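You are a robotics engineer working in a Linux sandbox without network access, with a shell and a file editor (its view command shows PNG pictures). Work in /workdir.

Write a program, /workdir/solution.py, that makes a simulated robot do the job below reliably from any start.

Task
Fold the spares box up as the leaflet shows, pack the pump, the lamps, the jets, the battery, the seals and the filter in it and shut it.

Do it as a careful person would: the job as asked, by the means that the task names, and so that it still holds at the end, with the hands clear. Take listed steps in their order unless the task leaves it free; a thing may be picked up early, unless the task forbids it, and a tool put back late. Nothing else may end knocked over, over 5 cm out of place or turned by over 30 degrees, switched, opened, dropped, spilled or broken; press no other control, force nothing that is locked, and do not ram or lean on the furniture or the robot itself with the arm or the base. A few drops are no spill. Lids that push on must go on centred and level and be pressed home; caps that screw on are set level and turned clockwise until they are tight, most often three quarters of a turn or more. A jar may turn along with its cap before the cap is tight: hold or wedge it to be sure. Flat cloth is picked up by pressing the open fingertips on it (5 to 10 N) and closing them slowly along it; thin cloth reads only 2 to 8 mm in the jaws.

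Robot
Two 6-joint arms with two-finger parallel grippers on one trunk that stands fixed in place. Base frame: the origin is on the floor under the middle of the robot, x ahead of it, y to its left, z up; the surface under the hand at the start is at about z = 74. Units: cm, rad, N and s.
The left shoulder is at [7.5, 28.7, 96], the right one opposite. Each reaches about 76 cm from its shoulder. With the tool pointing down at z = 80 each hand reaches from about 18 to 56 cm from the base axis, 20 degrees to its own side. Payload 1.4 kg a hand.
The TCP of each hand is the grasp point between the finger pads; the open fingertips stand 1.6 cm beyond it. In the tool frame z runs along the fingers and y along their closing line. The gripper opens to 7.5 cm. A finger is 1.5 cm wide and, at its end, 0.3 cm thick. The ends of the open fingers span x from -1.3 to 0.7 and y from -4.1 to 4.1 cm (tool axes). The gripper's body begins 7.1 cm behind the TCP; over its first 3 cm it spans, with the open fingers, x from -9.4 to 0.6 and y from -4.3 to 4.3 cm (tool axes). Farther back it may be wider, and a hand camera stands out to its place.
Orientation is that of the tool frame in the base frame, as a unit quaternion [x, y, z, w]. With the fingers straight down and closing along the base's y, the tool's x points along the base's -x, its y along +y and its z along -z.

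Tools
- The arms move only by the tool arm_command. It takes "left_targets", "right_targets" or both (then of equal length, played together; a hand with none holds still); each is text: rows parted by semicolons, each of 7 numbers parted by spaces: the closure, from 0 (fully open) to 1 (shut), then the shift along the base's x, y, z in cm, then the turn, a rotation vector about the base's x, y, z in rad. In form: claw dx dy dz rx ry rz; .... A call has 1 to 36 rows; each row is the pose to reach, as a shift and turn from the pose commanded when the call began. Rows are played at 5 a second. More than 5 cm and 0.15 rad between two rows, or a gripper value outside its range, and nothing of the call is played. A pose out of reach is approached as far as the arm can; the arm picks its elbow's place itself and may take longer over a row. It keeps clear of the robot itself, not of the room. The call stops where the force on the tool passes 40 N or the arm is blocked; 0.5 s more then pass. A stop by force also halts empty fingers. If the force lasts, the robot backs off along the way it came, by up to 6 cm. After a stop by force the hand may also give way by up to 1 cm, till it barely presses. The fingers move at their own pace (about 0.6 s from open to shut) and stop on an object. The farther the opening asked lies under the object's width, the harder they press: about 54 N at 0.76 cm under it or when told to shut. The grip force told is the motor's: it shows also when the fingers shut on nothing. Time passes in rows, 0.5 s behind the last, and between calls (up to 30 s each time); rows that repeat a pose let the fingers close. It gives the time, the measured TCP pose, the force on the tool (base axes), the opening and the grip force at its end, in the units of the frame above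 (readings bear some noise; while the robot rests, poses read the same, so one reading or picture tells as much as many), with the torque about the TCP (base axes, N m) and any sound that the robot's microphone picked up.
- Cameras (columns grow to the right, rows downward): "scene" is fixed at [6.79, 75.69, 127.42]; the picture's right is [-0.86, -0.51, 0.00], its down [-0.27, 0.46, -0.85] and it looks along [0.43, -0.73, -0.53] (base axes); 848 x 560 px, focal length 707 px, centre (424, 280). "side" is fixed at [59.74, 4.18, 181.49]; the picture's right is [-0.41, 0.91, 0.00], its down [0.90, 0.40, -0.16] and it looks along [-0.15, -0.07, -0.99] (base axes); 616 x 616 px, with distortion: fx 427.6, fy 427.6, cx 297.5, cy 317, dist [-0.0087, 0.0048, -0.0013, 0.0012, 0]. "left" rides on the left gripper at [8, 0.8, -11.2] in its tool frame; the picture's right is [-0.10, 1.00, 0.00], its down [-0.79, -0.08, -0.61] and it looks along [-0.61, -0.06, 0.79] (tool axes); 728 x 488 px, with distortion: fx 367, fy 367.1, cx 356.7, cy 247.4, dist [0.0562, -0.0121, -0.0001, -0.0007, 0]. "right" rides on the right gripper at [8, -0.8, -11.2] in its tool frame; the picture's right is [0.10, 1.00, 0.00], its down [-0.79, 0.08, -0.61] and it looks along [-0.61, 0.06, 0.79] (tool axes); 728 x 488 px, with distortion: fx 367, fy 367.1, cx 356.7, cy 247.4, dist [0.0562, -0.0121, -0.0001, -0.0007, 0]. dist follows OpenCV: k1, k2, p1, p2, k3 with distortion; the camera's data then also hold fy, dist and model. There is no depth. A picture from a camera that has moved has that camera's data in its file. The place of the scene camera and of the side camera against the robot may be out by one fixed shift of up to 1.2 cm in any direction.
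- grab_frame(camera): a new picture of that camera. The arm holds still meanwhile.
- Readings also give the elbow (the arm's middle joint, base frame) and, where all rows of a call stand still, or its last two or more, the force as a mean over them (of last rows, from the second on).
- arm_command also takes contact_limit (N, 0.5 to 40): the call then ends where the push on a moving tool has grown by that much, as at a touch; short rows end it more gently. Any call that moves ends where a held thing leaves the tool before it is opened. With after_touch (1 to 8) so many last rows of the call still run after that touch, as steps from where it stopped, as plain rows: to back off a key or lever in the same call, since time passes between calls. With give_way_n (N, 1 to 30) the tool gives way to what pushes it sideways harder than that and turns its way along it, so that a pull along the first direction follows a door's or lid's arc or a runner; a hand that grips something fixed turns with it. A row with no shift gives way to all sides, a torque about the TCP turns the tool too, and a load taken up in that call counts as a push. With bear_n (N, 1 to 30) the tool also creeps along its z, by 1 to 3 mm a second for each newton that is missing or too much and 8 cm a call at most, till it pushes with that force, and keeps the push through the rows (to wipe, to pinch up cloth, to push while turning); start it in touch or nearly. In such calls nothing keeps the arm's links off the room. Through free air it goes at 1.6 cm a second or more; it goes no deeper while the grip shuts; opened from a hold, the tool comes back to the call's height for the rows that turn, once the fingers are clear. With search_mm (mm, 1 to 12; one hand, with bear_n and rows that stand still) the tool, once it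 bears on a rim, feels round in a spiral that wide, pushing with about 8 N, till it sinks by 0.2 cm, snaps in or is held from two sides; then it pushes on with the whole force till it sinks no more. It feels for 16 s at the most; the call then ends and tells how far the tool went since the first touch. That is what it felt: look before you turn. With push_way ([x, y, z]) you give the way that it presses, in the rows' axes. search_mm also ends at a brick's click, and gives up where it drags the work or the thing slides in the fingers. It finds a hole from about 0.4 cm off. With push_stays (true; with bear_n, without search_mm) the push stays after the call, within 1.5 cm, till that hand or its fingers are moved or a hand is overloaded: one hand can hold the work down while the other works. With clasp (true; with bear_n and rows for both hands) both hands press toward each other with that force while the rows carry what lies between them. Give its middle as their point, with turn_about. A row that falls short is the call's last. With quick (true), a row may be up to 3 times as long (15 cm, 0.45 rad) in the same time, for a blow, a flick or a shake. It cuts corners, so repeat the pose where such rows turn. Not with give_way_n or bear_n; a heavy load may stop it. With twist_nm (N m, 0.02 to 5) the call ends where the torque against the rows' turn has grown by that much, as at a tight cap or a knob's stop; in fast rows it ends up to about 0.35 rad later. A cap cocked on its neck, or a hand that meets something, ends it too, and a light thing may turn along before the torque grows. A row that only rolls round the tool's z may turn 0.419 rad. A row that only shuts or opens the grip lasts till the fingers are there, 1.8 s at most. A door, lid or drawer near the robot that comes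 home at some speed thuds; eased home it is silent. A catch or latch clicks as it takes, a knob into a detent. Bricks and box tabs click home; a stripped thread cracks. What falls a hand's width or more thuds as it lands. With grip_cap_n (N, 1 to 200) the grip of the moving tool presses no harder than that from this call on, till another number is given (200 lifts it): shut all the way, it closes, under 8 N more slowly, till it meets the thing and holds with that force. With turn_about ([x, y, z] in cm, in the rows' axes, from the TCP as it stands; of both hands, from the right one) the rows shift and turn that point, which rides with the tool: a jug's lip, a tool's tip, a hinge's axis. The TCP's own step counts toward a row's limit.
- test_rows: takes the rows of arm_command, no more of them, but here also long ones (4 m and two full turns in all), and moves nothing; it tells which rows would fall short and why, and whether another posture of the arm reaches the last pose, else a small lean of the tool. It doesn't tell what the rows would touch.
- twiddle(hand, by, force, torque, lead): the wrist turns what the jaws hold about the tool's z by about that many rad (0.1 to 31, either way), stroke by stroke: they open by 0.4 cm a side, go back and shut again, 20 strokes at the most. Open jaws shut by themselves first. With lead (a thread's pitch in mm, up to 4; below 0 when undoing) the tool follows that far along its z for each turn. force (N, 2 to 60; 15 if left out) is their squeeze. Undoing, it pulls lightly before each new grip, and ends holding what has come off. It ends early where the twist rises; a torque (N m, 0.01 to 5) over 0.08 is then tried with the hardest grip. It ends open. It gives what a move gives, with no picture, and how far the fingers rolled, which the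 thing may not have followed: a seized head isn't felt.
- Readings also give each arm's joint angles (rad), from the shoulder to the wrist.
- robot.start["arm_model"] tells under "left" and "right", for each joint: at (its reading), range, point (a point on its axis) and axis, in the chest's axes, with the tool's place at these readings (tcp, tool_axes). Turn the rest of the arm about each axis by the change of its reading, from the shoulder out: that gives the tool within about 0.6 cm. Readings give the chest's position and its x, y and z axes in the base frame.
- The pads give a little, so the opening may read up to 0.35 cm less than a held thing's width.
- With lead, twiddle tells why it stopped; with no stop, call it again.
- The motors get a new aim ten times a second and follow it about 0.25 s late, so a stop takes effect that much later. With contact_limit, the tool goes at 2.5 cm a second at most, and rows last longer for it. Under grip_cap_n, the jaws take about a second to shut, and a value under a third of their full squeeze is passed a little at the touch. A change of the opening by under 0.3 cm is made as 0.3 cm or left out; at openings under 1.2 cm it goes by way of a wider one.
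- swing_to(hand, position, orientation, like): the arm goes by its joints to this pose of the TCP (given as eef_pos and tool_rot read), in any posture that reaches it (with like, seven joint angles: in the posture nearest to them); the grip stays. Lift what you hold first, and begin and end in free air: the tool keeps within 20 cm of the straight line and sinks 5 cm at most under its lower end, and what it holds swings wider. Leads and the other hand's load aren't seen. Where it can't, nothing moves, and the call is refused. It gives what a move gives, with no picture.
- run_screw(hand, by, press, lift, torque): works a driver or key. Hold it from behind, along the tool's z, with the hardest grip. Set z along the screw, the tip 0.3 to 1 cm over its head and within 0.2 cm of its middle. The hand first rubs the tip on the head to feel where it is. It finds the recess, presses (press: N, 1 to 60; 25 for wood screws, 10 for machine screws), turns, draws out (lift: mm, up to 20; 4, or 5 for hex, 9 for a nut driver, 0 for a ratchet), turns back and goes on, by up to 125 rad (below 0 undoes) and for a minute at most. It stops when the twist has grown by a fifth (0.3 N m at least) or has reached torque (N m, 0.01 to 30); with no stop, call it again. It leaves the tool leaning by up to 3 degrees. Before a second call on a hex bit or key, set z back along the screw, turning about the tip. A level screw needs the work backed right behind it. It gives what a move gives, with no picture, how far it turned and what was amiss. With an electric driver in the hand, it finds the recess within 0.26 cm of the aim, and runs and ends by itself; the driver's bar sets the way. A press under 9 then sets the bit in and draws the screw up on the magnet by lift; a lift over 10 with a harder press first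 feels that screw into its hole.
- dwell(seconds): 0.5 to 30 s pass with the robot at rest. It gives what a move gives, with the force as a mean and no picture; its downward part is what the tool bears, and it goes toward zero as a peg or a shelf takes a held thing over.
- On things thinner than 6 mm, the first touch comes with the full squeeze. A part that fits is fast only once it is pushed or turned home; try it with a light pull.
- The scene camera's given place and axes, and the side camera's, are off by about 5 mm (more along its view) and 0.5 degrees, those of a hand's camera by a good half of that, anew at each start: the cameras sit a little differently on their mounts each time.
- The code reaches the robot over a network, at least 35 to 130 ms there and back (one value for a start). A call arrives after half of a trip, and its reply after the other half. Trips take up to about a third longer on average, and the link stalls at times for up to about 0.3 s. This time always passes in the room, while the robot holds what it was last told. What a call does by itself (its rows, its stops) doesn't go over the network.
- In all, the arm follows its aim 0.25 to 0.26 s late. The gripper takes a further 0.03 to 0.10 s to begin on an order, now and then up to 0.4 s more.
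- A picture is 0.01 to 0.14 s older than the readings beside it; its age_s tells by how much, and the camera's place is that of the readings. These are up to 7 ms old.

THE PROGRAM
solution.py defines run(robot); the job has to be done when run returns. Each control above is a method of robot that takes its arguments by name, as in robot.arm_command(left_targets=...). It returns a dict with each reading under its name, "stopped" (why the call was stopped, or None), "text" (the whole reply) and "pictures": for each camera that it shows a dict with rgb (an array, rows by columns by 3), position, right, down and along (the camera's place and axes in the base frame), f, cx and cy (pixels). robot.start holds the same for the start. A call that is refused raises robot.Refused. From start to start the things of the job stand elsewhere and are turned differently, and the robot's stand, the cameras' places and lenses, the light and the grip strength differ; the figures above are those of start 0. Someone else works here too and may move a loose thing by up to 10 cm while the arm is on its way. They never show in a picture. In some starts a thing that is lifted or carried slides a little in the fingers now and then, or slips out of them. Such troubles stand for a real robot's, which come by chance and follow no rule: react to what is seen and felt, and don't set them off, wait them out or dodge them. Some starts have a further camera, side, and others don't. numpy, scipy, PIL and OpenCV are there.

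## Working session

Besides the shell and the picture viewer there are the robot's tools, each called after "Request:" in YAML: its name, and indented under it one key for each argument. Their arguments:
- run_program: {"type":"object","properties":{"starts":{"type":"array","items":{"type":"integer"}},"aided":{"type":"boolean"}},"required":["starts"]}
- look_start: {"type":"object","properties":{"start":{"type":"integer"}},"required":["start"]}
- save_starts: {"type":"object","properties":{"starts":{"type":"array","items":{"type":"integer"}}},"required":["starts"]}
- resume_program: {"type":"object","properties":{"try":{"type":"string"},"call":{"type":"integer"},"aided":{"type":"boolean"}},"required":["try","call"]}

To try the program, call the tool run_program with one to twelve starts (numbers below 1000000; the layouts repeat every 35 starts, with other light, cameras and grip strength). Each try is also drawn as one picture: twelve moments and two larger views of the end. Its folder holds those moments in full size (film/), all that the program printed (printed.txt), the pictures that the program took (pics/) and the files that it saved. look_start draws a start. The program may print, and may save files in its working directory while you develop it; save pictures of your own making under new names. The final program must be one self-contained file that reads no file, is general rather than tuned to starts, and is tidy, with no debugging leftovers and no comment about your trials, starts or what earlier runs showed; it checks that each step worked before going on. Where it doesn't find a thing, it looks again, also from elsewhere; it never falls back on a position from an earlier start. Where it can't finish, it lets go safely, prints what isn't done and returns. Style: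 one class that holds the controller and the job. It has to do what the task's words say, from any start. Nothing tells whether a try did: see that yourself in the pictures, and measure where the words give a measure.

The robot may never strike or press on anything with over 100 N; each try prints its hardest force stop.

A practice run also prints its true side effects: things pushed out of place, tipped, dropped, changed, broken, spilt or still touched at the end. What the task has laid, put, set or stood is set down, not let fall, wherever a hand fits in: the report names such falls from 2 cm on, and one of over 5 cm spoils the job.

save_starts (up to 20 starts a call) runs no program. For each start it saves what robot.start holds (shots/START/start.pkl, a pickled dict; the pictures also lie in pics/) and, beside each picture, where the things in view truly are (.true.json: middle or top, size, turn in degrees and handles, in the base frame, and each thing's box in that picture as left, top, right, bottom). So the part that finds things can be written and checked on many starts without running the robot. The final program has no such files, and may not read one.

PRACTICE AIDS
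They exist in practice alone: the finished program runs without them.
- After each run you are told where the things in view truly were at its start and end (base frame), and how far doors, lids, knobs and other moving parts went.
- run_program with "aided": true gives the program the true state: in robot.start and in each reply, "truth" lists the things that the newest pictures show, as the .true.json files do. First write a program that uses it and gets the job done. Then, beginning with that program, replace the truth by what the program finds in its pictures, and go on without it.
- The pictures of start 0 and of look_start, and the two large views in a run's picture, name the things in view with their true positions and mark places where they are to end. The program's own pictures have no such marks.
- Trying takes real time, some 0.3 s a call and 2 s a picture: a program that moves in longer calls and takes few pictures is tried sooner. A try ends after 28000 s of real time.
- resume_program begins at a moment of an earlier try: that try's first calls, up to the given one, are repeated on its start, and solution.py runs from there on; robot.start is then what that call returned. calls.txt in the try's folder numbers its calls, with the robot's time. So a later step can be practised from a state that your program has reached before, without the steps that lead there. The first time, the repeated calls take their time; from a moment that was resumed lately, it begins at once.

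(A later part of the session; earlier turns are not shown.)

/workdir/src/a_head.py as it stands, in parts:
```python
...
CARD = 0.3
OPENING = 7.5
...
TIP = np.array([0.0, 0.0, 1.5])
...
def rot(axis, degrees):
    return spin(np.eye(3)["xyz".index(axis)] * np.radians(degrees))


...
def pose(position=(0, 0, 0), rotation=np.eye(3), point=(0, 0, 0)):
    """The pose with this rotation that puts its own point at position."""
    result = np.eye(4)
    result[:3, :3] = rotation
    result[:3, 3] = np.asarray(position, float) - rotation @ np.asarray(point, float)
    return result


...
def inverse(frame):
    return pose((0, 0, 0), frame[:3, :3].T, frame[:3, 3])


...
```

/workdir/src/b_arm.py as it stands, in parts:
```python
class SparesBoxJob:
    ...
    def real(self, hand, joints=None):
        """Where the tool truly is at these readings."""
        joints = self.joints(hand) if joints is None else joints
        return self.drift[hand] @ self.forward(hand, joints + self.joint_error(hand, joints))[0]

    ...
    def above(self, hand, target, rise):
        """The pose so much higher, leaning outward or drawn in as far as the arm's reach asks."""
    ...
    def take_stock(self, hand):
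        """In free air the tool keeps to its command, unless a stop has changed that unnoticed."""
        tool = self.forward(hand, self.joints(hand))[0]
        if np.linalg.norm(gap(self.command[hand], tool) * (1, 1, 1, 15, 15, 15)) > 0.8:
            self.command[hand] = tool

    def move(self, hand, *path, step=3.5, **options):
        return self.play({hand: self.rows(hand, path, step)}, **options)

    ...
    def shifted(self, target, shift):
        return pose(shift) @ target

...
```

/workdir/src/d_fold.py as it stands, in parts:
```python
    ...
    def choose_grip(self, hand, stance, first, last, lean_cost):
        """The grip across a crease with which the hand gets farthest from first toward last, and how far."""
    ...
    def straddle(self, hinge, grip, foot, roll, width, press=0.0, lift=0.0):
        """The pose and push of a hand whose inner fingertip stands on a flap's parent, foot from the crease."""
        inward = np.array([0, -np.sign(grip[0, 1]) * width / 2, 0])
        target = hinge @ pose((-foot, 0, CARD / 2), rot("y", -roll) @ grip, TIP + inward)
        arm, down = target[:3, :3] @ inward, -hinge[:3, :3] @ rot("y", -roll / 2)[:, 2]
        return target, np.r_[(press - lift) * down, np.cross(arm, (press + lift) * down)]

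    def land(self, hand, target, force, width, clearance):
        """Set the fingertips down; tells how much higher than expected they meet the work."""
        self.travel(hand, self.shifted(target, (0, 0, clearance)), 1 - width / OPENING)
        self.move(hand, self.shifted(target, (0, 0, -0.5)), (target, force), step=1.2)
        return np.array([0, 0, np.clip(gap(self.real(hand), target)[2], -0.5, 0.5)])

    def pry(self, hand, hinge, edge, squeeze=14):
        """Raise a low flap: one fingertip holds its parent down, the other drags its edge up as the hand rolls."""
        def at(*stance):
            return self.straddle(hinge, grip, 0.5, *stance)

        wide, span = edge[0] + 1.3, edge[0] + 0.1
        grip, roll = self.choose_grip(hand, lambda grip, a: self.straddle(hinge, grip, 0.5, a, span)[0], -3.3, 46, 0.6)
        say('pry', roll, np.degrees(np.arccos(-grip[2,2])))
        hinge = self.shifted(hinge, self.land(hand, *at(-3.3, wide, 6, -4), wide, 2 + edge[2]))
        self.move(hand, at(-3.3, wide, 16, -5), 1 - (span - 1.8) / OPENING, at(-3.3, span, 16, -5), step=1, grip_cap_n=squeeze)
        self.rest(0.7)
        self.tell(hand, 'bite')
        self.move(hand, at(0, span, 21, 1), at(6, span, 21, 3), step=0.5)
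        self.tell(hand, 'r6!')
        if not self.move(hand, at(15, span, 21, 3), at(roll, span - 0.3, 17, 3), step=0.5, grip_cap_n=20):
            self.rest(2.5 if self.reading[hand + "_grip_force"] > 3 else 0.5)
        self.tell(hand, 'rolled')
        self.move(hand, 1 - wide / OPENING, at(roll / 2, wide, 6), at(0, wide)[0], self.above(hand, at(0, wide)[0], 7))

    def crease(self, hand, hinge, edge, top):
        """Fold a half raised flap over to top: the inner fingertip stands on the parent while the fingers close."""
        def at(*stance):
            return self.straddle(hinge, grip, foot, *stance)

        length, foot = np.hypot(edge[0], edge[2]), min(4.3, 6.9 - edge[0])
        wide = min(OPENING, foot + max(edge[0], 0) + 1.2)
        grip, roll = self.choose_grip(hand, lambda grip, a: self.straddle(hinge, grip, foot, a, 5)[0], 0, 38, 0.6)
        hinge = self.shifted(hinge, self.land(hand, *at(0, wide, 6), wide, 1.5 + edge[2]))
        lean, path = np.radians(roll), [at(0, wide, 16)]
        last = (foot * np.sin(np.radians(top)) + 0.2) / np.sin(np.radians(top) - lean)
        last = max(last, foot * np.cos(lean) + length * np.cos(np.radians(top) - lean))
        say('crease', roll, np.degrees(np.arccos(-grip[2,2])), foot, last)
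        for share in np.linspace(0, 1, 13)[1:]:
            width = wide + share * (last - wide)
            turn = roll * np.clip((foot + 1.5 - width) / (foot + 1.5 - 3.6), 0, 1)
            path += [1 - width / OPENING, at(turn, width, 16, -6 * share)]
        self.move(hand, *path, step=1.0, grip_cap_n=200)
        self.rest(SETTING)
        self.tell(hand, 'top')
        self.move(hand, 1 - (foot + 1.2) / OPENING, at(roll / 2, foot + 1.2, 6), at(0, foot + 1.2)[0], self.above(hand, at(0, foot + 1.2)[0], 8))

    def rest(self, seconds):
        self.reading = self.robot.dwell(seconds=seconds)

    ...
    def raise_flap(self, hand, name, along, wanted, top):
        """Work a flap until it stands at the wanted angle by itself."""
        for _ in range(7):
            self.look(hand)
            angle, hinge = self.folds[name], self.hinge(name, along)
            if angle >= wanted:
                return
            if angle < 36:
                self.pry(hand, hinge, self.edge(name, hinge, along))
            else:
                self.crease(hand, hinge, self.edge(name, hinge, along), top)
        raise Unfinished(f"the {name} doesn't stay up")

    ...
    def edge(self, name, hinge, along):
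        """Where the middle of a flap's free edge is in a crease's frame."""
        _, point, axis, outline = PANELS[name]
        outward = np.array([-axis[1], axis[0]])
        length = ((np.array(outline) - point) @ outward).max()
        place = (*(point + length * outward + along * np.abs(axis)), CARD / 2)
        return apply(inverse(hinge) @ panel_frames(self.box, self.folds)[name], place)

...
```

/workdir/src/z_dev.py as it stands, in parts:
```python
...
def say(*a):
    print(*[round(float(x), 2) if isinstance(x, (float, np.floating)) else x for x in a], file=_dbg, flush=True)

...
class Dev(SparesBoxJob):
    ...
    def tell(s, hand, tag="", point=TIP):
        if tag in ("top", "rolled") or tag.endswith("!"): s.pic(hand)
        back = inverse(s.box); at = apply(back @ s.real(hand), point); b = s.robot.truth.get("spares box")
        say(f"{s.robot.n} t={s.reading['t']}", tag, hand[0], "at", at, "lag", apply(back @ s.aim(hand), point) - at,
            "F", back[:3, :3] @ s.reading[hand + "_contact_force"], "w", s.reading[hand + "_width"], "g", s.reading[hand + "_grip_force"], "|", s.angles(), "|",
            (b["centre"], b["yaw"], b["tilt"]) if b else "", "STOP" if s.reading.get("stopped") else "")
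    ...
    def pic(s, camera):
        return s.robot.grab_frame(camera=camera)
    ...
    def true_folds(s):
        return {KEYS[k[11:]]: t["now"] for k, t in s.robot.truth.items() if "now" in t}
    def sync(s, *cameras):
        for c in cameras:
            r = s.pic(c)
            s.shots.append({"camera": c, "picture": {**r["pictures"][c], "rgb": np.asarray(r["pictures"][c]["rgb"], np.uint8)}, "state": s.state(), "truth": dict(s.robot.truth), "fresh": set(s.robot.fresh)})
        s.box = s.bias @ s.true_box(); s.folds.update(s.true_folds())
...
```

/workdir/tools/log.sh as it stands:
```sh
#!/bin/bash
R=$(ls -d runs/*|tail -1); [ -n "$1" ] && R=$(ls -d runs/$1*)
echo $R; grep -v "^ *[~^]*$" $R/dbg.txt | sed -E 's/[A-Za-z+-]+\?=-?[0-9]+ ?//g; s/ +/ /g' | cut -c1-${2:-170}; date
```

```bash
cd /workdir && for f in x1 x13 x14 x15 x16 x17 x18 x20; do echo "#### $f"; cat exp/$f.py; done; cat tools/build.py tools/lg.sh
```

```text
#### x1
class Exp(Dev):
    def exp(s):
        start=s.robot.start
        V=[s.view(c,start['pictures'][c]) for c in start['pictures']]
        s.box=s.find_blank(V);say(s.box[:3,3],heading(s.box))
        S=[]
        def add(v,spread=np.array([1.5,1.5,1.5,.06,.06,.06])):
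            a=s.locate_view(v,s.box,spread)
            say(v['camera'],a is not None)
            if a:S.append(a)
        for v in V: add(v)
        c=s.box[:3,3].copy()
        for h,m in (('right',1),('left',-1)):
            o='left' if h=='right' else 'right'
            s.move(o,pose((30,m*38,96),DOWN))
            for p,R in [((0,-8,18),DOWN),((0,-8,12),rot('z',m*40)@DOWN),((2,-2,9),rot('z',m*90)@DOWN),((8,-5,8),rot('z',m*80)@rot('y',-25)@DOWN),((-3,-3,9),rot('z',m*50)@rot('y',-25)@DOWN),((0,-18,8),rot('z',m*90)@DOWN),((-2,-5,9),DOWN)]:
                T=pose(c+np.array(p)*(1,m,1),R)
                if not s.reaches(h,T): say('skip',p);continue
                s.move(h,T);v=s.view(h);s.shots.append((v['rgb'].astype(np.uint8),{k:x for k,x in v.items() if k not in('rgb','warm','light','tint','clear')},{k:x for k,x in s.reading.items() if k!='pictures'}));add(v)
            say(s.calibrate(S).std(1))
        s.move('left',pose((30,30,92),DOWN))
        say(s.box[:3,3],heading(s.box),{h:np.degrees(s.arm_error[h]) for h in HANDS})
        s.ck('cal')
        B=s.box
        RL=rot('z',-70)@rot('y',-30)@DOWN
        s.move('left',1,B@pose((-2,8,12),RL,TIP),B@pose((0,5,2),RL,TIP));s.tell('left')
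        s.move('left',B@pose((0,5,-1),RL,TIP),step=0.5,contact_limit=3);s.tell('left','touch')
        s.move('left',s.shifted(s.aim('left'),(0,0,-2)),step=0.5);s.tell('left','press')
        s.ck('held')
        h='right';Y=-4
        RR=rot('y',8)@rot('z',90)@rot('y',-25)@DOWN
        pt=(0,-3.75,1.5)
        P=lambda *p:B@pose(p,RR,pt)
        s.move(h,P(14,Y-8,12),P(16.8,Y,3));s.tell(h,'',pt);s.pic(h);s.pic('scene')
        s.move(h,P(16.8,Y,-1),step=0.5,contact_limit=2);s.tell(h,'touch',pt)
        z=apply(inverse(B)@s.real(h),pt)[2]-0.2
        for x in [16,15.5,15,14.5,14]:
            s.move(h,P(x,Y,z),step=0.3);s.tell(h,'in',pt)
        s.pic(h)
        for a in [5,10,15,20,30,45,60,75,90,100,110,120]:
            r=4.0;t=np.radians(a)
            s.move(h,P(10.15+r*np.cos(t),Y,z+r*np.sin(t)*1.1),step=0.3);s.tell(h,'a%d'%a,pt)
            if a in(20,90,120): s.pic(h);s.tell(h,'pic',pt)
        s.move(h,P(13,Y,4),P(14,Y,9),step=1);s.tell(h,'off',pt);s.pic(h);s.pic('scene');s.tell(h,'',pt)
        s.reading=s.robot.dwell(seconds=10);s.pic(h);s.tell(h,'',pt)
#### x13
class Exp(Dev):
    def roll_front(self, hand):
        hinge = self.hinge("front", 0)
        grip = rot("z", 90) @ DOWN
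        grip = grip if self.reaches(hand, hinge @ pose((9, 0, 3), grip, TIP)) else rot("z", -90) @ DOWN
        front, bend = self.folds["front"], (self.folds["top"] + self.folds["inner"]) / 2
        edge = self.edge("inner", hinge, 0)
        total = front + 2 * bend
        tilt = np.interp(total, (30, 90), (40, 22))
        under = hinge @ pose((edge[0] - 0.3, 0, max(0.5, edge[2] - 2.0)), rot("y", tilt) @ grip, TIP)
        outside = self.shifted(under, 2 * hinge[:3, 0])
        self.travel(hand, self.above(hand, outside, 3), 0.98, outside, height=14)
        self.hold('left',(-3,5),18);self.tell('left','held')
        self.move(hand, 0.98, under, grip_cap_n=200)
        self.tell(hand, 'under!')
        self.ck('under')
        path = []
        for share in np.linspace(0, 1, 7)[1:]:
            f, b = front + share * (75 - front), bend + share * max(0, 25 - bend)
            total = f + 2 * b
            path.append(self.rolling(grip, f, b, 0.1, np.interp(total, (30, 90), (40, 22)), 2.5, slant=-np.interp(total, (20, 70), (35, 0))))
        for e in path:
            self.move(hand, e, step=1.5); self.tell(hand, 'up!')
        path = []
        for share in np.linspace(0, 1, 5)[1:]:
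            path += [1 - 6.5 * share / OPENING, self.rolling(grip, 75 + 15 * share, b + 5 * share, 6.5 * share, 22, 3)]
        self.move(hand, *path, step=1.5); self.tell(hand, 'open!')
        for bend in (40, 48, 56):
            self.move(hand, self.rolling(grip, 90, bend, 6.5, 22, 4), step=1.5); self.tell(hand, 'down!')
        self.ck('down')
        for bend, tilt in ((57, 20), (63, 17), (70, 12), (77, 8), (84, 3), (90, 0)):
            target = self.rolling(grip, 90, bend, 0, tilt, 0)[0]
            width = max(0.9, (8.3 + apply(inverse(self.box) @ target, TIP)[1] - 0.15) / np.cos(np.radians(tilt)))
            target, push = self.rolling(grip, 90, bend, width, tilt, 5)
            self.move(hand, 1 - width / OPENING, (target, (0, 0, min(-2, push[2]))), step=1.5, grip_cap_n=30); self.tell(hand, 'close!')
        self.move(hand, 0.95, (target, (0, 0, -6)), 0.95); self.tell(hand, 'shut!')
        self.move(hand, 0.6, target, target, self.above(hand, target, 8))
    def exp(s):
        h='right'
        s.move('left',pose((30,30,92),DOWN))
        s.roll_front(h);s.sync(h);s.tell(h,'free')
        s.let_go('left');s.sync('scene');s.ck('front')
#### x14
class Exp(Dev):
    def exp(s):
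        h='right';s.look(h)
        for side in (1,-1):
            s.raise_flap(h,('side',side),-4,84.5,152)
            s.ck('side%d'%side)
            s.hold('left',(0,18),12)
            N=('front ear',side)
            s.swing_ear(h,N,152);s.look(h)
            s.let_go('left');s.move('left',pose((28,44,96),DOWN))
            if side>0:
                s.carry(h,('side',1),rot('z',90)@DOWN,pose((38.5,-1,74),rot("z",-4)))
        s.ck('ear2')
        s.tilt(h,36);s.look(h)
        s.ck('tilted')
#### x15
class Exp(Dev):
    def exp(s):
        h='right';self=s;hand=h
        grip = rot("z", 90) @ DOWN
        hinge = self.hinge("front", 0)
        grip = grip if self.reaches(hand, hinge @ pose((9, 0, 3), grip, TIP)) else rot("z", -90) @ DOWN
        def at(width,y,z,tilt,F=0):
            out=np.array([0, -np.sign(grip[0, 1]) * width / 2, 0])
            T=pose(apply(self.box,(0,y,z)),hinge[:3,:3]@rot('y',tilt)@grip,TIP+out)
            return [1-width/OPENING,(T,(0,0,-F))]
        for w,y,z,t,F in ((5.3,-3.7,4.8,15,9),(5.0,-3.8,3.8,8,11),(4.5,-4.1,2.8,3,11),(4.0,-4.5,1.8,0,9),(3.9,-4.6,1.0,0,5),(3.9,-4.6,1.0,0,0)):
            s.move(h,*at(w,y,z,t,F),step=1.5,grip_cap_n=200);s.tell(h,'w%.1f!'%w)
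        s.ck('low')
        for w in (3,2.2,1.6,1.0,0.3):
            s.move(h,*at(w,-8.3+w/2+max(w,1)/2,1.0,0,0),step=1.5);s.tell(h,'w%.1f!'%w)
        s.ck('pinched')
        s.move(h,*at(0.3,-7.65,0.3,0,15),step=1.5,grip_cap_n=9);s.tell(h,'press!')
        s.move(h,0.7);s.tell(h,'open!')
        s.move(h,s.above(h,s.aim(h),8));s.look(h)
#### x16
class Exp(Dev):
    def exp(s):
        h='right';s.look(h)
        R=s.box[:3,:3]@rot('z',0)@DOWN
        for x in (0,):
            T=pose(apply(s.box,(x,-7.7,5.7)),R,TIP)
            s.travel(h,s.shifted(T,(0,0,2)),0.97)
            s.move(h,T,step=1);s.tell(h,'on!')
            for F in (4,8,12,18):
                s.move(h,(T,(0,0,-F)),step=1);s.tell(h,'F%d!'%F);say(s.reading['text'][-300:] if F==18 else '')
            s.rest(4)
            s.move(h,T,s.shifted(T,(0,0,6)));s.look(h)
        s.let_go('left');s.sync('scene')
#### x17
class Exp(Dev):
    def exp(s):
        h='right';s.look(h);s.take_stock('left');say([k for k in s.reading][19:])
        s.move('left',pose((28,44,96),DOWN))
        up=s.box@pose((0,-7.8,3.0),DOWN@rot('z',0),TIP)
        s.travel(h,s.above(h,up,4.5),0.4,up);s.move(h,1,grip_cap_n=30)
        goal=pose((36.5,2,74),rot('z',-5));there=goal@inverse(s.box)@up
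        s.move(h,there,step=2);s.move(h,0.4,there,there,s.above(h,there,5.5));s.look(h)
        for side in (1,-1):
            T=s.box@pose((-7.5*side,-8.0,5.62),rot('z',75)@rot('y',-25)@DOWN,TIP+(0.6,0,0.1))
            s.travel(h,s.shifted(T,(0,0,1.5)),0.97,height=9)
            s.move(h,s.shifted(T,(0,0,-.3)),(T,(0,0,-14)),step=1.2);s.tell(h,'hold')
            s.swing_ear('left',('back ear',side),154);s.look('left')
            s.move('left',pose((32,26,92),DOWN))
            s.move(h,T,s.shifted(T,(0,0,3)))
        s.move(h,pose((28,-30,94),DOWN))
        s.ck('ears')
        h='left'
        for side in (1,-1):
            s.raise_flap(h,('wing',side),22.5,86,160);s.ck('wing%d'%side)
        s.raise_flap(h,'flap',0,80,160);s.ck('flap')
#### x18
class Exp(Dev):
    def straddle(self, hinge, foot, grip, roll, width, press=0.0, lift=0.0):
        inward = np.array([0, -np.sign(grip[0, 1]) * width / 2, 0])
        target = hinge @ pose((-foot, 0, CARD / 2), rot("y", -roll) @ grip, TIP + inward)
        arm, down = target[:3, :3] @ inward, -hinge[:3, 2]
        return target, np.r_[(press - lift) * down, np.cross(arm, (press + lift) * down)]
    def trial(s,name,along,cap,P,foot,free):
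        self=s;hand='left';s.look(hand)
        hinge=s.hinge(name,along);edge=s.edge(name,hinge,along)
        def at(*stance):
            return self.straddle(hinge, foot, grip, *stance)
        W=foot+edge[0]+0.7
        grip, roll = self.choose_grip(hand, lambda grip, a: self.straddle(hinge, foot, grip, a,W)[0], -3.3, 46, 0.6)
        start = at(-3.3,W)[0];say('TRIAL',name,cap,P,roll,np.degrees(np.arccos(-grip[2,2])))
        self.travel(hand, self.shifted(start, (0, 0, 2 + edge[2])), 1-W/OPENING)
        self.move(hand, self.shifted(start, (0, 0, -0.6)), at(-3.3, W, 17, -6), step=1.2)
        self.move(hand, 1, at(-3.3, W-0.7, 17, -6), step=1, grip_cap_n=cap);s.rest(1)
        self.tell(hand, 'bite!')
        o={}
        if free: s.closure[hand]=1-(self.reading[hand + "_width"]-cap/71)/OPENING;o={'grip_cap_n':200}
        for a in (0,5,10,16,22,30,38,46):
            width=self.reading[hand + "_width"]
            self.move(hand,at(a,width,P,3*(a>0)),step=1,**o);s.pic(hand)
            R=inverse(hinge)@s.real(hand);say('    roll %.1f'%np.degrees(np.arcsin(R[0,2])),'w',self.reading[hand + "_width"],'g',self.reading[hand + "_grip_force"],'th %.1f'%s.true_folds()[name],'Fz',s.reading[hand+'_contact_force'][2])
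            if self.reading[hand + "_grip_force"]<2: break
        self.move(hand, 0, at(12, W, 10), at(0,W)[0], self.above(hand, start, 7))
    def exp(s):
        for name,along,cap,P,foot,free in ((('wing',1),22.5,14,22,0.8,0),('flap',0,14,22,0.5,0),(('wing',-1),22.5,14,22,0.7,1)):
            for k in range(2): s.trial(name,along,cap,P,foot,free)
#### x20
class Exp(Dev):
    def exp(s):
        h='left'
        for side in (1,-1):
            s.raise_flap(h,('wing',side),22.5,87,156);s.ck('wing%d'%side)
        s.raise_flap(h,'flap',0,100,175);s.ck('flap')
"""build.py [exp.py [ck.pkl]] : no args -> the final program"""
import sys,glob,base64,zlib,pickle
parts=sorted(glob.glob('src/[a-h]_*.py'))
txt=''.join(open(f).read() for f in parts)
if len(sys.argv)>1:
    txt+=open('src/z_dev.py').read()
    st=None
    if len(sys.argv)>2:
        raw=open(sys.argv[2],'rb').read();st=base64.b64encode(zlib.compress(raw)).decode();print('resume at call',pickle.loads(raw)['_n'])
    txt+='\nSTATE = %r\n'%st+open(sys.argv[1]).read()
    txt+='''
def run(robot):
    s = Exp(robot, STATE)
    try:
        s.exp()
    except Exception:
        say(traceback.format_exc()); print(traceback.format_exc()[-150:])
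    s.ck('end')
    pickle.dump(s.stiff, open('stiff.pkl', 'wb'))
    if s.shots: pickle.dump(s.shots, open("shots.pkl", "wb"))
'''
else:
    txt+='\n\ndef run(robot):\n    SparesBoxJob(robot).run()\n'
open('solution.py','w').write(txt);compile(txt,'solution.py','exec');print(len(txt.split('\n')),'lines')
#!/bin/bash
# short log: no lag, and no angles of the names given in $2 (regex)
tools/log.sh "$1" 400 | sed -E "s/lag \[[^]]*\] //; s/ (${2:-none})=-?[0-9]+//g" | cut -c1-${3:-150}
```

View /workdir/start0/pics/000_scene.png

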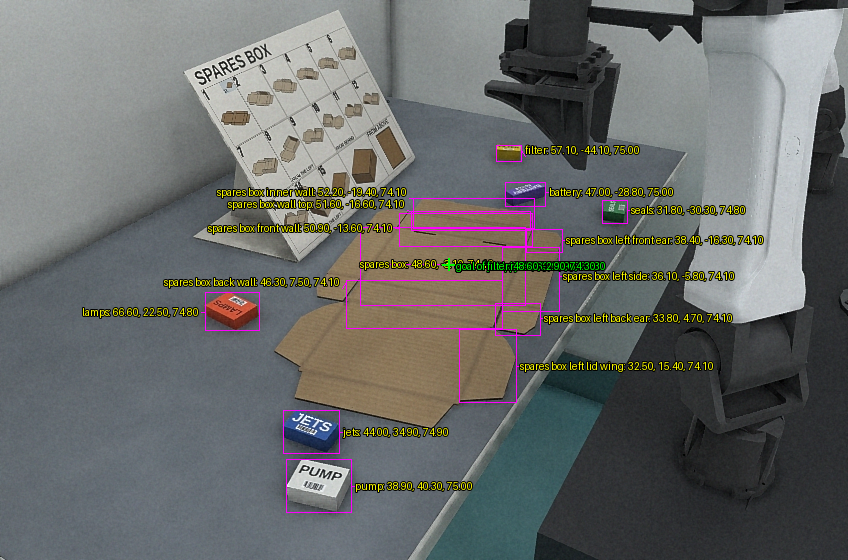

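```bash
cd /workdir && python3 - <<'E'
import re
s=open('src/d_fold.py').read()
a=s.index("    def pry(self");b=s.index("    def crease(self")
new='''    def pry(self, hand, hinge, edge, squeeze=14):
        """Raise a low flap: one fingertip holds its parent down, the other drags its edge up as the hand rolls."""
        def at(*stance):
            return self.straddle(hinge, grip, 0.6, *stance)

        wide, span = edge[0] + 1.3, edge[0] + 0.1
        grip, roll = self.choose_grip(hand, lambda grip, a: self.straddle(hinge, grip, 0.6, a, span)[0], -3.3, 46, 0.6)
        say('pry', roll, np.degrees(np.arccos(-grip[2,2])))
        hinge = self.shifted(hinge, 0 * self.land(hand, *at(-3.3, wide, 17, -6), wide, 2 + edge[2]))
        self.move(hand, 1, at(-3.3, wide - 0.7, 17, -6), step=1, grip_cap_n=squeeze)
        self.rest(1)
        self.tell(hand, 'bite')
        for angle in (0, 5, 10, 16, 22, 30, 38, 46):
            width = self.reading[hand + "_width"]
            if width < span - 1.5 or self.move(hand, at(min(angle, roll), width, 22, 3 * (angle > 0)), step=1):
                break
            self.tell(hand, 'r%d!' % angle)
        else:
            self.rest(2.5)
        self.tell(hand, 'rolled')
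        self.move(hand, 1 - wide / OPENING, at(angle / 2, wide, 6), at(0, wide)[0], self.above(hand, at(0, wide)[0], 7))

'''
open('src/d_fold.py','w').write(s[:a]+new+s[b:])
E
python3 tools/build.py exp/x20.py runs/052_start10/ck_ears.pkl
```

```text
resume at call 282
1044 lines
```

Request:
resume_program:
  try: "runs/052_start10"
  call: 282
  aided: true

```text
start 10: the program ran to its end; ended at 558 s after 122 calls; force stops 0; side effects: none; picture: runs/054_start10/film.png
truly, at the start (base frame, cm): spares box middle [34.9, 1.3, 74.1], turned -9.0 degrees; pump middle [64.8, 42.1, 75.0], turned -92.0 degrees; spares box inside top [34.9, 1.5, 74.3], turned -9.0 degrees; lamps middle [21.8, 36.0, 74.8], turned 100.0 degrees; jets middle [48.6, 41.2, 74.9], turned -56.0 degrees; battery middle [47.7, -23.5, 75.0], turned -49.0 degrees; seals middle [22.6, -26.4, 74.8], turned 124.0 degrees; filter middle [32.2, -39.1, 75.0], turned -131.0 degrees; spares box left back ear middle [23.9, 13.9, 74.1], turned to 0.0 degrees (shut 90.0, open 0.0); spares box back wall middle [36.5, 12.0, 74.1], turned to -0.0 degrees (shut 90.0, open 0.0); spares box left lid wing middle [26.5, 24.3, 74.1], turned to 0.0 degrees (shut 90.0, open 0.0); spares box lid middle [38.1, 22.2, 74.1], turned to 0.0 degrees (shut 90.0, open 0.0); spares box left side middle [22.2, 3.3, 74.1], turned to 0.0 degrees (shut 90.0, open 0.0); spares box lid flap middle [39.6, 32.0, 74.1], turned to 0.0 degrees (shut 90.0, open 0.0); spares box right back ear middle [49.2, 10.0, 74.1], turned to 0.0 degrees (shut 90.0, open 0.0); spares box right lid wing middle [49.7, 20.8, 74.1], turned to 0.0 degrees (shut 90.0, open 0.0)
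truly, at the end (base frame, cm): spares box middle [36.7, 2.5, 74.2], turned -5.0 degrees; pump middle [64.8, 42.1, 75.0], turned -92.0 degrees; spares box inside top [36.7, 2.7, 74.3], turned -5.0 degrees; lamps middle [21.8, 36.0, 74.8], turned 100.0 degrees; jets middle [48.6, 41.2, 74.9], turned -56.0 degrees; battery middle [48.1, -23.8, 75.0], turned -53.0 degrees; seals middle [22.6, -26.4, 74.8], turned 124.0 degrees; filter middle [32.2, -39.1, 75.0], turned -131.0 degrees; spares box right lid wing middle [49.9, 23.0, 75.2], turned to 29.3 degrees (shut 90.0, open 0.0); spares box lid middle [38.4, 23.6, 74.1], turned to 0.3 degrees (shut 90.0, open 0.0); spares box right back ear middle [44.6, 9.9, 76.9], turned to 87.4 degrees (shut 90.0, open 0.0); spares box lid flap middle [39.2, 33.4, 74.2], turned to 0.4 degrees (shut 90.0, open 0.0); spares box back wall middle [37.6, 13.3, 74.2], turned to -0.3 degrees (shut 90.0, open 0.0); leaflet middle [69.5, 13.9, 87.3], turned -94.0 degrees; spares box right side middle [46.9, 1.7, 76.8], turned to 89.0 degrees (shut 90.0, open 0.0); spares box left back ear middle [30.1, 11.1, 76.9], turned to 87.1 degrees (shut 90.0, open 0.0)
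truly, parts that move: spares box left back ear turns from 90 (shut) to 0 (open) degrees: 0 at the start, 0 to 87.6 on the way, 87.1 at the end; spares box back wall turns from 90 (shut) to 0 (open) degrees: -0 at the start, -0.3 to -0 on the way, -0.3 at the end; spares box left lid wing turns from 90 (shut) to 0 (open) degrees: 0 at the start, 0 to 0.3 on the way, 0.3 at the end; spares box lid turns from 90 (shut) to 0 (open) degrees: 0 at the start, 0 to 0.3 on the way, 0.3 at the end; spares box left side turns from 90 (shut) to 0 (open) degrees: 0 at the start, 0 to 89.2 on the way, 89.2 at the end; spares box lid flap turns from 90 (shut) to 0 (open) degrees: 0 at the start, 0 to 0.4 on the way, 0.4 at the end; spares box right back ear turns from 90 (shut) to 0 (open) degrees: 0 at the start, 0 to 87.7 on the way, 87.4 at the end; spares box right lid wing turns from 90 (shut) to 0 (open) degrees: 0 at the start, 0 to 57.9 on the way, 29.3 at the end
ile "solution.py", line 836, in raise_flap
    raise Unfinished(f"the {name} doesn't stay up")
<run_path>.Unfinished: the ('wing', 1) doesn't stay up
```

```bash
cd /workdir && tools/lg.sh "" 'top|in|fr|S.|F.|B.' 135
```

```text
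runs/054_start10
283 t=438.9 look l at [-7.06 23.65 17.03] F [ 0.59 0.16 -0.2 ] w 3.69 g 0.0 | W+=1 | ([37.0, 2.0, 74.2], -6.0, 0) 
pry 46.0 0.0
287 t=447.4 bite l at [11.74 22.71 0.1 ] F [ 2.96 0.5 20.5 ] w 4.73 g 16.7 | W+=1 | ([37.0, 2.0, 74.2], -6.0, 0) 
289 t=448.5 r0! l at [11.71 22.71 0.3 ] F [ 1.36 -0.57 19.3 ] w 4.71 g 15.7 | W+=5 | ([37.0, 2.0, 74.2], -6.0, 0) 
291 t=449.8 r5! l at [11.8 22.77 0.58] F [ 0.4 -0.96 17.3 ] w 4.63 g 11.5 | W+=10 | ([37.0, 2.0, 74.2], -6.0, 0) 
293 t=451.0 r10! l at [11.75 22.73 0.82] F [ 1.61 -1.04 14.5 ] w 4.63 g 10.2 | W+=16 | ([37.0, 2.0, 74.2], -6.0, 0) 
295 t=452.8 r16! l at [11.44 22.79 0.87] F [-1.1 -0.01 12.3 ] w 3.51 g 0.0 | W+=4 | ([37.0, 2.0, 74.2], -6.0, 0) 
297 t=454.3 r22! l at [10.43 22.62 0.58] F [-3.34 1.17 17.5 ] w 1.01 g 0.0 | W+=4 | ([37.0, 2.0, 74.2], -6.0, 0) 
298 t=454.3 rolled l at [10.43 22.62 0.58] F [-3.34 1.17 17.5 ] w 1.01 g 0.0 | W+=4 | ([37.0, 2.0, 74.2], -6.0, 0) 
300 t=457.3 look l at [12.41 22.39 7.55] F [-0.34 -0.73 -0.4 ] w 5.75 g 0.1 | W+=4 | ([36.9, 2.0, 74.1], -5.0, 0) 
pry 46.0 0.0
304 t=463.5 bite l at [11.71 22.63 0.09] F [ 2.62 -0.18 20.3 ] w 4.94 g 10.4 | W+=5 | ([36.9, 2.0, 74.2], -5.0, 0) 
306 t=464.7 r0! l at [11.74 22.77 0.26] F [ 1.43 -0.28 20.4 ] w 4.89 g 9.4 | W+=11 | ([36.9, 2.0, 74.2], -5.0, 0) 
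308 t=466.4 r5! l at [11.82 22.68 0.59] F [ 0.02 -0.2 15.6 ] w 4.73 g 9.1 | W+=16 | ([36.9, 2.0, 74.2], -5.0, 0) 
310 t=468.2 r10! l at [11.56 22.84 0.65] F [-1.84 0.45 14.9 ] w 3.28 g 0.0 | W+=6 | ([36.9, 2.0, 74.1], -5.0, 0) 
312 t=469.9 r16! l at [10.39 22.73 0.4 ] F [-1.15 -0.6 12.1 ] w 0.0 g 24.3 | W+=4 | ([37.0, 2.2, 74.2], -6.0, 0) 
313 t=469.9 rolled l at [10.39 22.73 0.4 ] F [-1.15 -0.6 12.1 ] w 0.0 g 24.3 | W+=4 | ([37.0, 2.2, 74.2], -6.0, 0) 
315 t=472.6 look l at [11.94 22.52 7.73] F [ 0.21 -1.29 -1.8 ] w 5.72 g 0.1 | W+=4 | ([36.8, 2.1, 74.2], -5.0, 0) 
pry 46.0 0.0
319 t=478.5 bite l at [11.62 22.81 0.08] F [ 1.5 0.03 20.2 ] w 4.78 g 14.7 | W+=6 | ([36.9, 2.1, 74.2], -5.0, 0) 
321 t=479.8 r0! l at [11.65 22.58 0.28] F [ 1.92 -0.14 18.7 ] w 4.78 g 12.7 | W+=11 | ([36.9, 2.1, 74.2], -5.0, 0) 
323 t=481.1 r5! l at [11.64 22.77 0.54] F [ 1.81 -0.05 16.7 ] w 4.76 g 11.8 | W+=16 | ([36.9, 2.1, 74.2], -5.0, 0) 
325 t=482.1 r10! l at [11.66 22.84 0.77] F [ 0.51 -0.06 16.8 ] w 4.73 g 10.4 | W+=21 | ([36.9, 2.1, 74.2], -5.0, 0) 
327 t=483.9 r16! l at [11.47 22.93 0.82] F [-0.8 -1.27 13.3 ] w 3.54 g 0.1 | W+=7 | ([36.8, 2.1, 74.2], -5.0, 0) 
329 t=485.1 r22! l at [10.64 22.82 0.72] F [-1.74 -0.75 13.1 ] w 1.61 g 0.0 | W+=7 | ([36.8, 2.2, 74.2], -5.0, 0) 
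330 t=485.1 rolled l at [10.64 22.82 0.72] F [-1.74 -0.75 13.1 ] w 1.61 g 0.0 | W+=7 | ([36.8, 2.2, 74.2], -5.0, 0) 
332 t=488.0 look l at [11.76 22.32 7.38] F [ 1.19 0.2 -0.8 ] w 5.75 g 0.0 | W+=7 | ([36.8, 2.2, 74.2], -5.0, 0) 
pry 46.0 0.0
336 t=494.0 bite l at [11.57 22.62 0.1 ] F [ 0.87 -0.83 20. ] w 4.78 g 12.5 | W+=8 | ([36.8, 2.2, 74.2], -5.0, 0) 
338 t=495.4 r0! l at [11.55 22.67 0.24] F [ 2.66 -0.58 18.6 ] w 4.76 g 11.9 | W+=12 | ([36.8, 2.2, 74.2], -5.0, 0) 
340 t=496.6 r5! l at [11.67 22.63 0.61] F [ 1.25 -0.6 16. ] w 4.73 g 10.0 | W+=17 | ([36.8, 2.2, 74.2], -5.0, 0) 
342 t=497.7 r10! l at [11.62 22.63 0.79] F [ 0.41 1.04 16.2 ] w 4.71 g 8.6 | W+=22 | ([36.8, 2.2, 74.2], -5.0, 0) 
344 t=499.0 r16! l at [11.49 22.67 0.88] F [-3.78 -1.62 14. ] w 3.56 g 0.1 | W+=7 | ([36.8, 2.2, 74.2], -4.0, 0) 
346 t=501.0 r22! l at [10.25 22.78 0.37] F [-1.12 -1. 9.7 ] w 0.0 g 46.5 | W+=6 | ([36.9, 2.5, 74.2], -6.0, 0) 
347 t=501.0 rolled l at [10.25 22.78 0.37] F [-1.12 -1. 9.7 ] w 0.0 g 46.5 | W+=6 | ([36.9, 2.5, 74.2], -6.0, 0) 
349 t=503.9 look l at [12.16 22.52 7.46] F [ 0.11 -0.09 -1.2 ] w 5.75 g 0.1 | W+=6 | ([36.8, 2.4, 74.2], -5.0, 0) 
pry 46.0 0.0
353 t=510.0 bite l at [11.57 22.73 0.05] F [ 2.28 -0.91 20. ] w 4.63 g 14.5 | W+=8 | ([36.8, 2.4, 74.2], -5.0, 0) 
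355 t=511.2 r0! l at [11.57 22.69 0.22] F [ 0.41 -0.07 18.2 ] w 4.6 g 13.8 | W+=11 | ([36.8, 2.4, 74.2], -5.0, 0) 
357 t=512.5 r5! l at [11.66 22.78 0.58] F [ 0.39 1.34 17.4 ] w 4.58 g 11.5 | W+=17 | ([36.8, 2.4, 74.2], -5.0, 0) 
359 t=513.5 r10! l at [11.68 22.64 0.82] F [ 2.5 0.11 13.6 ] w 4.52 g 9.8 | W+=22 | ([36.8, 2.4, 74.2], -5.0, 0) 
361 t=516.5 r16! l at [10.42 22.89 0.53] F [-3.22 -2.28 13.8 ] w 1.14 g 0.0 | W+=9 | ([36.8, 2.5, 74.2], -5.0, 0) 
362 t=516.5 rolled l at [10.42 22.89 0.53] F [-3.22 -2.28 13.8 ] w 1.14 g 0.0 | W+=9 | ([36.8, 2.5, 74.2], -5.0, 0) 
364 t=519.2 look l at [12.23 22.74 7.22] F [ 0.47 0.34 -1.4 ] w 5.69 g 0.1 | W+=6 | ([36.8, 2.5, 74.2], -5.0, 0) 
pry 46.0 0.0
368 t=525.7 bite l at [11.63 22.81 0.08] F [ 2.55 -0.49 19.2 ] w 4.78 g 11.6 | W+=8 | ([36.8, 2.5, 74.2], -5.0, 0) 
370 t=526.9 r0! l at [11.64 22.91 0.25] F [ 0.46 0.54 20. ] w 4.76 g 11.0 | W+=11 | ([36.8, 2.5, 74.2], -5.0, 0) 
372 t=528.1 r5! l at [11.66 22.86 0.53] F [ 1.46 0.52 17.5 ] w 4.73 g 9.6 | W+=17 | ([36.8, 2.5, 74.2], -5.0, 0) 
374 t=529.1 r10! l at [11.63 22.84 0.75] F [-0.41 0.07 17.4 ] w 4.73 g 8.6 | W+=23 | ([36.8, 2.5, 74.2], -5.0, 0) 
376 t=530.5 r16! l at [11.52 22.73 0.9 ] F [-1.04 0.41 14.2 ] w 3.56 g 0.1 | W+=7 | ([36.8, 2.5, 74.2], -5.0, 0) 
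378 t=531.8 r22! l at [10.67 22.8 0.71] F [-1.76 -0.55 15. ] w 1.61 g 0.1 | W+=7 | ([36.8, 2.5, 74.2], -5.0, 0) 
379 t=531.8 rolled l at [10.67 22.8 0.71] F [-1.76 -0.55 15. ] w 1.61 g 0.1 | W+=7 | ([36.8, 2.5, 74.2], -5.0, 0) 
381 t=534.7 look l at [12.29 22.67 7.71] F [0.1 0.01 0.1 ] w 5.77 g 0.1 | W+=7 | ([36.7, 2.5, 74.1], -5.0, 0) 
pry 46.0 0.0
385 t=540.9 bite l at [11.56 22.76 0.09] F [ 1.69 0.14 21. ] w 4.84 g 9.8 | W+=7 | ([36.7, 2.6, 74.2], -5.0, 0) 
387 t=542.1 r0! l at [11.61 22.85 0.23] F [-0.74 0.44 19.2 ] w 4.81 g 9.1 | W+=11 | ([36.7, 2.6, 74.2], -5.0, 0) 
389 t=543.8 r5! l at [11.76 22.91 0.49] F [-0.12 0.29 16.8 ] w 4.26 g 13.1 | W+=16 | ([36.7, 2.6, 74.2], -5.0, 0) 
391 t=544.9 r10! l at [11.79 22.99 0.8 ] F [ 0.55 0.65 16.2 ] w 4.21 g 11.3 | W+=21 | ([36.7, 2.6, 74.2], -5.0, 0) 
393 t=546.1 r16! l at [11.73 22.96 0.98] F [ 0.02 -0.2 15.9 ] w 4.21 g 9.5 | W+=27 | ([36.7, 2.6, 74.2], -5.0, 0) 
395 t=547.3 r22! l at [11.64 22.99 1.22] F [-0.15 -0.61 14.5 ] w 4.19 g 8.5 | W+=33 | ([36.7, 2.6, 74.2], -5.0, 0) 
397 t=548.8 r30! l at [11.52 22.99 1.56] F [-0.61 0.15 12.4 ] w 4.13 g 15.7 | W+=41 | ([36.7, 2.6, 74.2], -5.0, 0) 
399 t=550.2 r38! l at [11.37 22.97 1.85] F [ 2.79 -0.97 9.2 ] w 4.03 g 10.4 | W+=49 | ([36.7, 2.6, 74.2], -5.0, 0) 
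401 t=551.6 r46! l at [11.18 23.01 2.25] F [ 1.73 -0.26 8.3 ] w 3.51 g 10.3 | W+=58 | ([36.7, 2.6, 74.2], -5.0, 0) 
403 t=554.8 rolled l at [11.26 23.1 2.3 ] F [ 0.96 -0.72 10.2 ] w 3.51 g 9.7 | W+=58 | ([36.7, 2.6, 74.2], -5.0, 0) 
Traceback (most recent call last):
 File "solution.py", line 1038, in run
 s.exp()
 File "solution.py", line 1032, in exp
 s.raise_flap(h,('wing',side),22.5,87,156);s.ck('wing%d'%side)
 File "solution.py", line 836, in raise_flap
 raise Unfinished(f"the {name} doesn't stay up")
<run_path>.Unfinished: the ('wing', 1) doesn't stay up
== checkpoint end call 404 t 558.2
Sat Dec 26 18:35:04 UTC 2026
```

```bash
cd /workdir && cat > exp/x21.py <<'E'
class Exp(Dev):
    def trial(s,name,along,foot,cap,P,steps=(0,5,10,16,22,30,38,46),tilt=0.0,hand='left'):
        self=s
        s.take_stock(hand);s.sync(hand)
        hinge=s.hinge(name,along);edge=s.edge(name,hinge,along)
        def stance(grip,roll,width,press=0.0,lift=0.0):
            inward = np.array([0, -np.sign(grip[0, 1]) * width / 2, 0])
            target = hinge @ pose((-foot, 0, CARD / 2), rot("y", -roll) @ grip, TIP + inward)
            arm, down = target[:3, :3] @ inward, -hinge[:3, :3] @ rot("y", -roll*tilt)[:, 2]
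            return target, np.r_[(press - lift) * down, np.cross(arm, (press + lift) * down)]
        at=lambda *a: stance(grip,*a)
        wide=edge[0]+foot+0.8
        grip, roll = self.choose_grip(hand, lambda grip, a: stance(grip, a, wide)[0], -3.3, 46, 0.6)
        s.land(hand,*at(-3.3,wide,P-4,-6),wide,2+edge[2])
        s.move(hand,1,at(-3.3,wide-0.8,P-4,-6),step=1,grip_cap_n=cap);s.rest(0.6)
        out=[f"{name} foot {foot} cap {cap} P {P} from {s.folds[name]:.0f}:"]
        def note(a):
            s.pic(hand);r=s.reading
            R=inverse(hinge)@s.real(hand)
            out.append(f"[{a}/{np.degrees(np.arcsin(R[0,2])):.0f} th{s.true_folds()[name]:.0f} w{r[hand+'_width']:.2f} g{r[hand+'_grip_force']:.0f} F{r[hand+'_contact_force'][2]:.0f}]")
        note('b');Q=P
        for a in steps:
            width=s.reading[hand+'_width']
            if s.reading[hand+'_grip_force']<2: break
            Q=np.clip(Q+0.6*(P-s.reading[hand+'_contact_force'][2])*(a>0)*(a<25),P-4,P+8)
            stop=s.move(hand,at(min(a,roll),width,Q,3*(a>0)),step=1);note(a)
            if stop: break
        s.move(hand, 1 - wide / OPENING, at(a / 2, wide, 6), at(0, wide)[0], s.above(hand, at(0, wide)[0], 7))
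        say(*out)
        return s.true_folds()[name]>35
    def exp(s):
        for name,along,foot in ((('wing',1),22.5,0.1),('flap',0,0.1),(('wing',-1),22.5,-0.2)):
            for k in range(3):
                if s.trial(name,along,foot,14,22): break
E
python3 tools/build.py exp/x21.py runs/052_start10/ck_ears.pkl
```

```text
resume at call 282
1072 lines
```

Request:
resume_program:
  try: "runs/052_start10"
  call: 282
  aided: true

```text
start 10: the program ran to its end; ended at 623 s after 197 calls; force stops 0; side effects: none; picture: runs/055_start10/film.png
truly, at the start (base frame, cm): spares box middle [34.9, 1.3, 74.1], turned -9.0 degrees; pump middle [64.8, 42.1, 75.0], turned -92.0 degrees; spares box inside top [34.9, 1.5, 74.3], turned -9.0 degrees; lamps middle [21.8, 36.0, 74.8], turned 100.0 degrees; jets middle [48.6, 41.2, 74.9], turned -56.0 degrees; battery middle [47.7, -23.5, 75.0], turned -49.0 degrees; seals middle [22.6, -26.4, 74.8], turned 124.0 degrees; filter middle [32.2, -39.1, 75.0], turned -131.0 degrees; spares box left back ear middle [23.9, 13.9, 74.1], turned to 0.0 degrees (shut 90.0, open 0.0); spares box back wall middle [36.5, 12.0, 74.1], turned to -0.0 degrees (shut 90.0, open 0.0); spares box left lid wing middle [26.5, 24.3, 74.1], turned to 0.0 degrees (shut 90.0, open 0.0); spares box lid middle [38.1, 22.2, 74.1], turned to 0.0 degrees (shut 90.0, open 0.0); spares box left side middle [22.2, 3.3, 74.1], turned to 0.0 degrees (shut 90.0, open 0.0); spares box lid flap middle [39.6, 32.0, 74.1], turned to 0.0 degrees (shut 90.0, open 0.0); spares box right back ear middle [49.2, 10.0, 74.1], turned to 0.0 degrees (shut 90.0, open 0.0); spares box right lid wing middle [49.7, 20.8, 74.1], turned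 to 0.0 degrees (shut 90.0, open 0.0)
truly, at the end (base frame, cm): spares box middle [36.4, 2.6, 74.2], turned -3.0 degrees; pump middle [64.8, 42.1, 75.0], turned -92.0 degrees; spares box inside top [36.4, 2.8, 74.3], turned -3.0 degrees; lamps middle [21.8, 36.0, 74.8], turned 100.0 degrees; jets middle [48.6, 41.2, 74.9], turned -56.0 degrees; battery middle [48.1, -23.8, 75.0], turned -53.0 degrees; seals middle [22.6, -26.4, 74.8], turned 124.0 degrees; filter middle [32.2, -39.1, 75.0], turned -131.0 degrees; spares box left lid wing middle [27.0, 24.5, 76.0], turned to 68.0 degrees (shut 90.0, open 0.0); spares box lid middle [37.4, 23.7, 74.1], turned to 0.0 degrees (shut 90.0, open 0.0); spares box lid flap middle [37.8, 32.2, 76.2], turned to 66.2 degrees (shut 90.0, open 0.0); spares box left back ear middle [29.5, 10.9, 76.9], turned to 87.0 degrees (shut 90.0, open 0.0); spares box back wall middle [36.9, 13.4, 74.2], turned to -0.1 degrees (shut 90.0, open 0.0); spares box left side middle [26.2, 3.1, 76.8], turned to 89.0 degrees (shut 90.0, open 0.0); spares box right lid wing middle [49.0, 23.5, 75.0], turned to 26.0 degrees (shut 90.0, open 0.0); spares box right back ear middle [44.1, 10.2, 76.9], turned to 87.2 degrees (shut 90.0, open 0.0)
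truly, parts that move: spares box left back ear turns from 90 (shut) to 0 (open) degrees: 0 at the start, 0 to 87.6 on the way, 87 at the end; spares box back wall turns from 90 (shut) to 0 (open) degrees: -0 at the start, -0.1 to -0 on the way, -0.1 at the end; spares box left lid wing turns from 90 (shut) to 0 (open) degrees: 0 at the start, 0 to 123.3 on the way, 68 at the end; spares box lid turns from 90 (shut) to 0 (open) degrees: 0 at the start, -0.1 to 0.1 on the way, 0 at the end; spares box left side turns from 90 (shut) to 0 (open) degrees: 0 at the start, 0 to 89.2 on the way, 89 at the end; spares box lid flap turns from 90 (shut) to 0 (open) degrees: 0 at the start, 0 to 118.8 on the way, 66.2 at the end; spares box right back ear turns from 90 (shut) to 0 (open) degrees: 0 at the start, 0 to 87.7 on the way, 87.2 at the end; spares box right lid wing turns from 90 (shut) to 0 (open) degrees: 0 at the start, 0 to 57 on the way, 26 at the end
```

```bash
cd /workdir && tools/log.sh "" 400
```

```text
runs/055_start10
 ! stopped 299 stopped in row 5 (left hand): the arm was blocked (hand on something outside); the commanded pose is now the measured one
('wing', 1) foot 0.1 cap 14 P 22 from 1: [b/-4 th1 w4.32 g17 F21] [0/-0 th4 w4.32 g16 F20] [5/5 th10 w4.29 g15 F20] [10/10 th14 w4.26 g14 F19] [16/15 th20 w4.24 g12 F20] [22/20 th26 w4.21 g11 F22] [30/32 th11 w3.85 g0 F0]
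 ! stopped 320 stopped in row 5 (left hand): the arm was blocked; the commanded pose is now the measured one
('wing', 1) foot 0.1 cap 14 P 22 from 11: [b/-3 th11 w4.21 g16 F22] [0/-0 th14 w4.21 g15 F19] [5/5 th20 w4.19 g15 F21] [10/10 th24 w4.19 g13 F20] [16/15 th31 w4.16 g13 F21] [22/20 th36 w4.13 g12 F20] [30/28 th44 w4.11 g10 F23] [38/40 th22 w3.77 g0 F0]
 ! stopped 339 stopped in row 5 (left hand): the arm was blocked (hand on something outside); the commanded pose is now the measured one
('wing', 1) foot 0.1 cap 14 P 22 from 20: [b/-3 th20 w4.11 g15 F23] [0/0 th24 w4.11 g13 F22] [5/5 th29 w4.08 g12 F17] [10/10 th34 w4.06 g10 F20] [16/16 th41 w4.03 g9 F21] [22/21 th47 w3.95 g14 F21] [30/32 th57 w3.77 g3 F0]
flap foot 0.1 cap 14 P 22 from 0: [b/-3 th0 w4.13 g9 F23] [0/-0 th2 w4.16 g9 F21] [5/5 th7 w4.13 g9 F20] [10/9 th12 w4.13 g9 F20] [16/15 th18 w4.13 g9 F21] [22/21 th24 w4.13 g8 F22] [30/29 th31 w4.13 g17 F23] [38/36 th39 w4.11 g17 F25] [46/45 th47 w4.11 g18 F23]
flap foot 0.1 cap 14 P 22 from 19: [b/-3 th15 w4.08 g16 F22] [0/0 th18 w4.08 g16 F22] [5/5 th23 w4.08 g16 F19] [10/10 th28 w4.06 g15 F21] [16/16 th34 w4.06 g15 F19] [22/21 th40 w4.06 g15 F18] [30/29 th48 w4.03 g14 F22] [38/37 th56 w4.00 g13 F23] [46/45 th64 w3.98 g10 F25]
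flap foot 0.1 cap 14 P 22 from 29: [b/-3 th26 w3.82 g15 F22] [0/-0 th32 w3.72 g9 F22] [5/4 th61 w2.44 g6 F18] [10/7 th88 w0.68 g4 F15] [16/13 th100 w0.23 g30 F23] [22/19 th106 w0.26 g31 F25] [30/26 th111 w0.31 g15 F27] [38/34 th117 w0.49 g18 F27] [46/41 th119 w0.88 g17 F29]
('wing', -1) foot -0.2 cap 14 P 22 from 1: [b/-3 th0 w4.21 g15 F23] [0/1 th4 w4.19 g15 F21] [5/5 th8 w4.19 g14 F20] [10/10 th13 w4.19 g14 F17] [16/16 th19 w4.19 g14 F20] [22/21 th24 w4.16 g14 F25] [30/29 th32 w4.16 g13 F24] [38/37 th40 w4.16 g12 F24] [46/45 th47 w4.13 g11 F24]
('wing', -1) foot -0.2 cap 14 P 22 from 19: [b/-3 th19 w4.13 g15 F21] [0/0 th22 w4.11 g14 F20] [5/5 th28 w4.11 g13 F20] [10/10 th33 w4.08 g11 F21] [16/16 th39 w4.06 g10 F20] [22/22 th46 w3.98 g15 F21] [30/29 th53 w3.95 g13 F22] [38/37 th61 w3.93 g11 F23] [46/44 th69 w3.87 g8 F24]
('wing', -1) foot -0.2 cap 14 P 22 from 32: [b/-5 th66 w1.61 g5 F20] [0/-2 th87 w0.26 g16 F20] [5/4 th93 w0.26 g16 F18] [10/9 th98 w0.26 g15 F20] [16/15 th103 w0.26 g15 F22] [22/21 th108 w0.29 g16 F22] [30/28 th114 w0.31 g18 F26] [38/37 th122 w0.36 g22 F28] [46/44 th123 w0.81 g16 F27]
== checkpoint end call 479 t 622.6
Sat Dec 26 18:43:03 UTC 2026
```

```bash
cd /workdir && python3 - <<'E'
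import re
s=open('src/d_fold.py').read()
a=s.index("    def pry(self");b=s.index("    def crease(self")
new='''    def pry(self, hand, hinge, edge):
        """Raise a low flap: squeeze it between its crease and its free edge, and roll the hand."""
        def at(*stance):
            return self.straddle(hinge, grip, 0, *stance)

        wide, span = edge[0] + 0.9, edge[0] - 0.25
        grip, roll = self.choose_grip(hand, lambda grip, a: self.straddle(hinge, grip, 0, a, span)[0], -3.3, 46, 0.6)
        say('pry', roll, np.degrees(np.arccos(-grip[2,2])))
        self.land(hand, *at(-3.3, wide, 18, -6), wide, 2 + edge[2])
        self.move(hand, 1, at(-3.3, span, 18, -6), step=1, grip_cap_n=14)
        self.rest(0.6)
        self.tell(hand, 'bite')
        span = self.reading[hand + "_width"]
        if span > edge[0] - 1.2 and not self.move(hand, at(0, span, 22), at(5, span, 25, 3), at(roll, span, 23, 3), step=1):
            self.rest(2.5)
        self.tell(hand, 'rolled')
        self.move(hand, 1 - wide / OPENING, at(roll / 2, wide, 6), at(0, wide)[0], self.above(hand, at(0, wide)[0], 7))

'''
s=s[:a]+new+s[b:]
s=s.replace('''-hinge[:3, :3] @ rot("y", -roll / 2)[:, 2]''','-hinge[:3, 2]').replace("if angle < 36:","if angle < 33:")
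open('src/d_fold.py','w').write(s)
E
python3 tools/build.py exp/x20.py runs/052_start10/ck_ears.pkl
```

```text
resume at call 282
1040 lines
```

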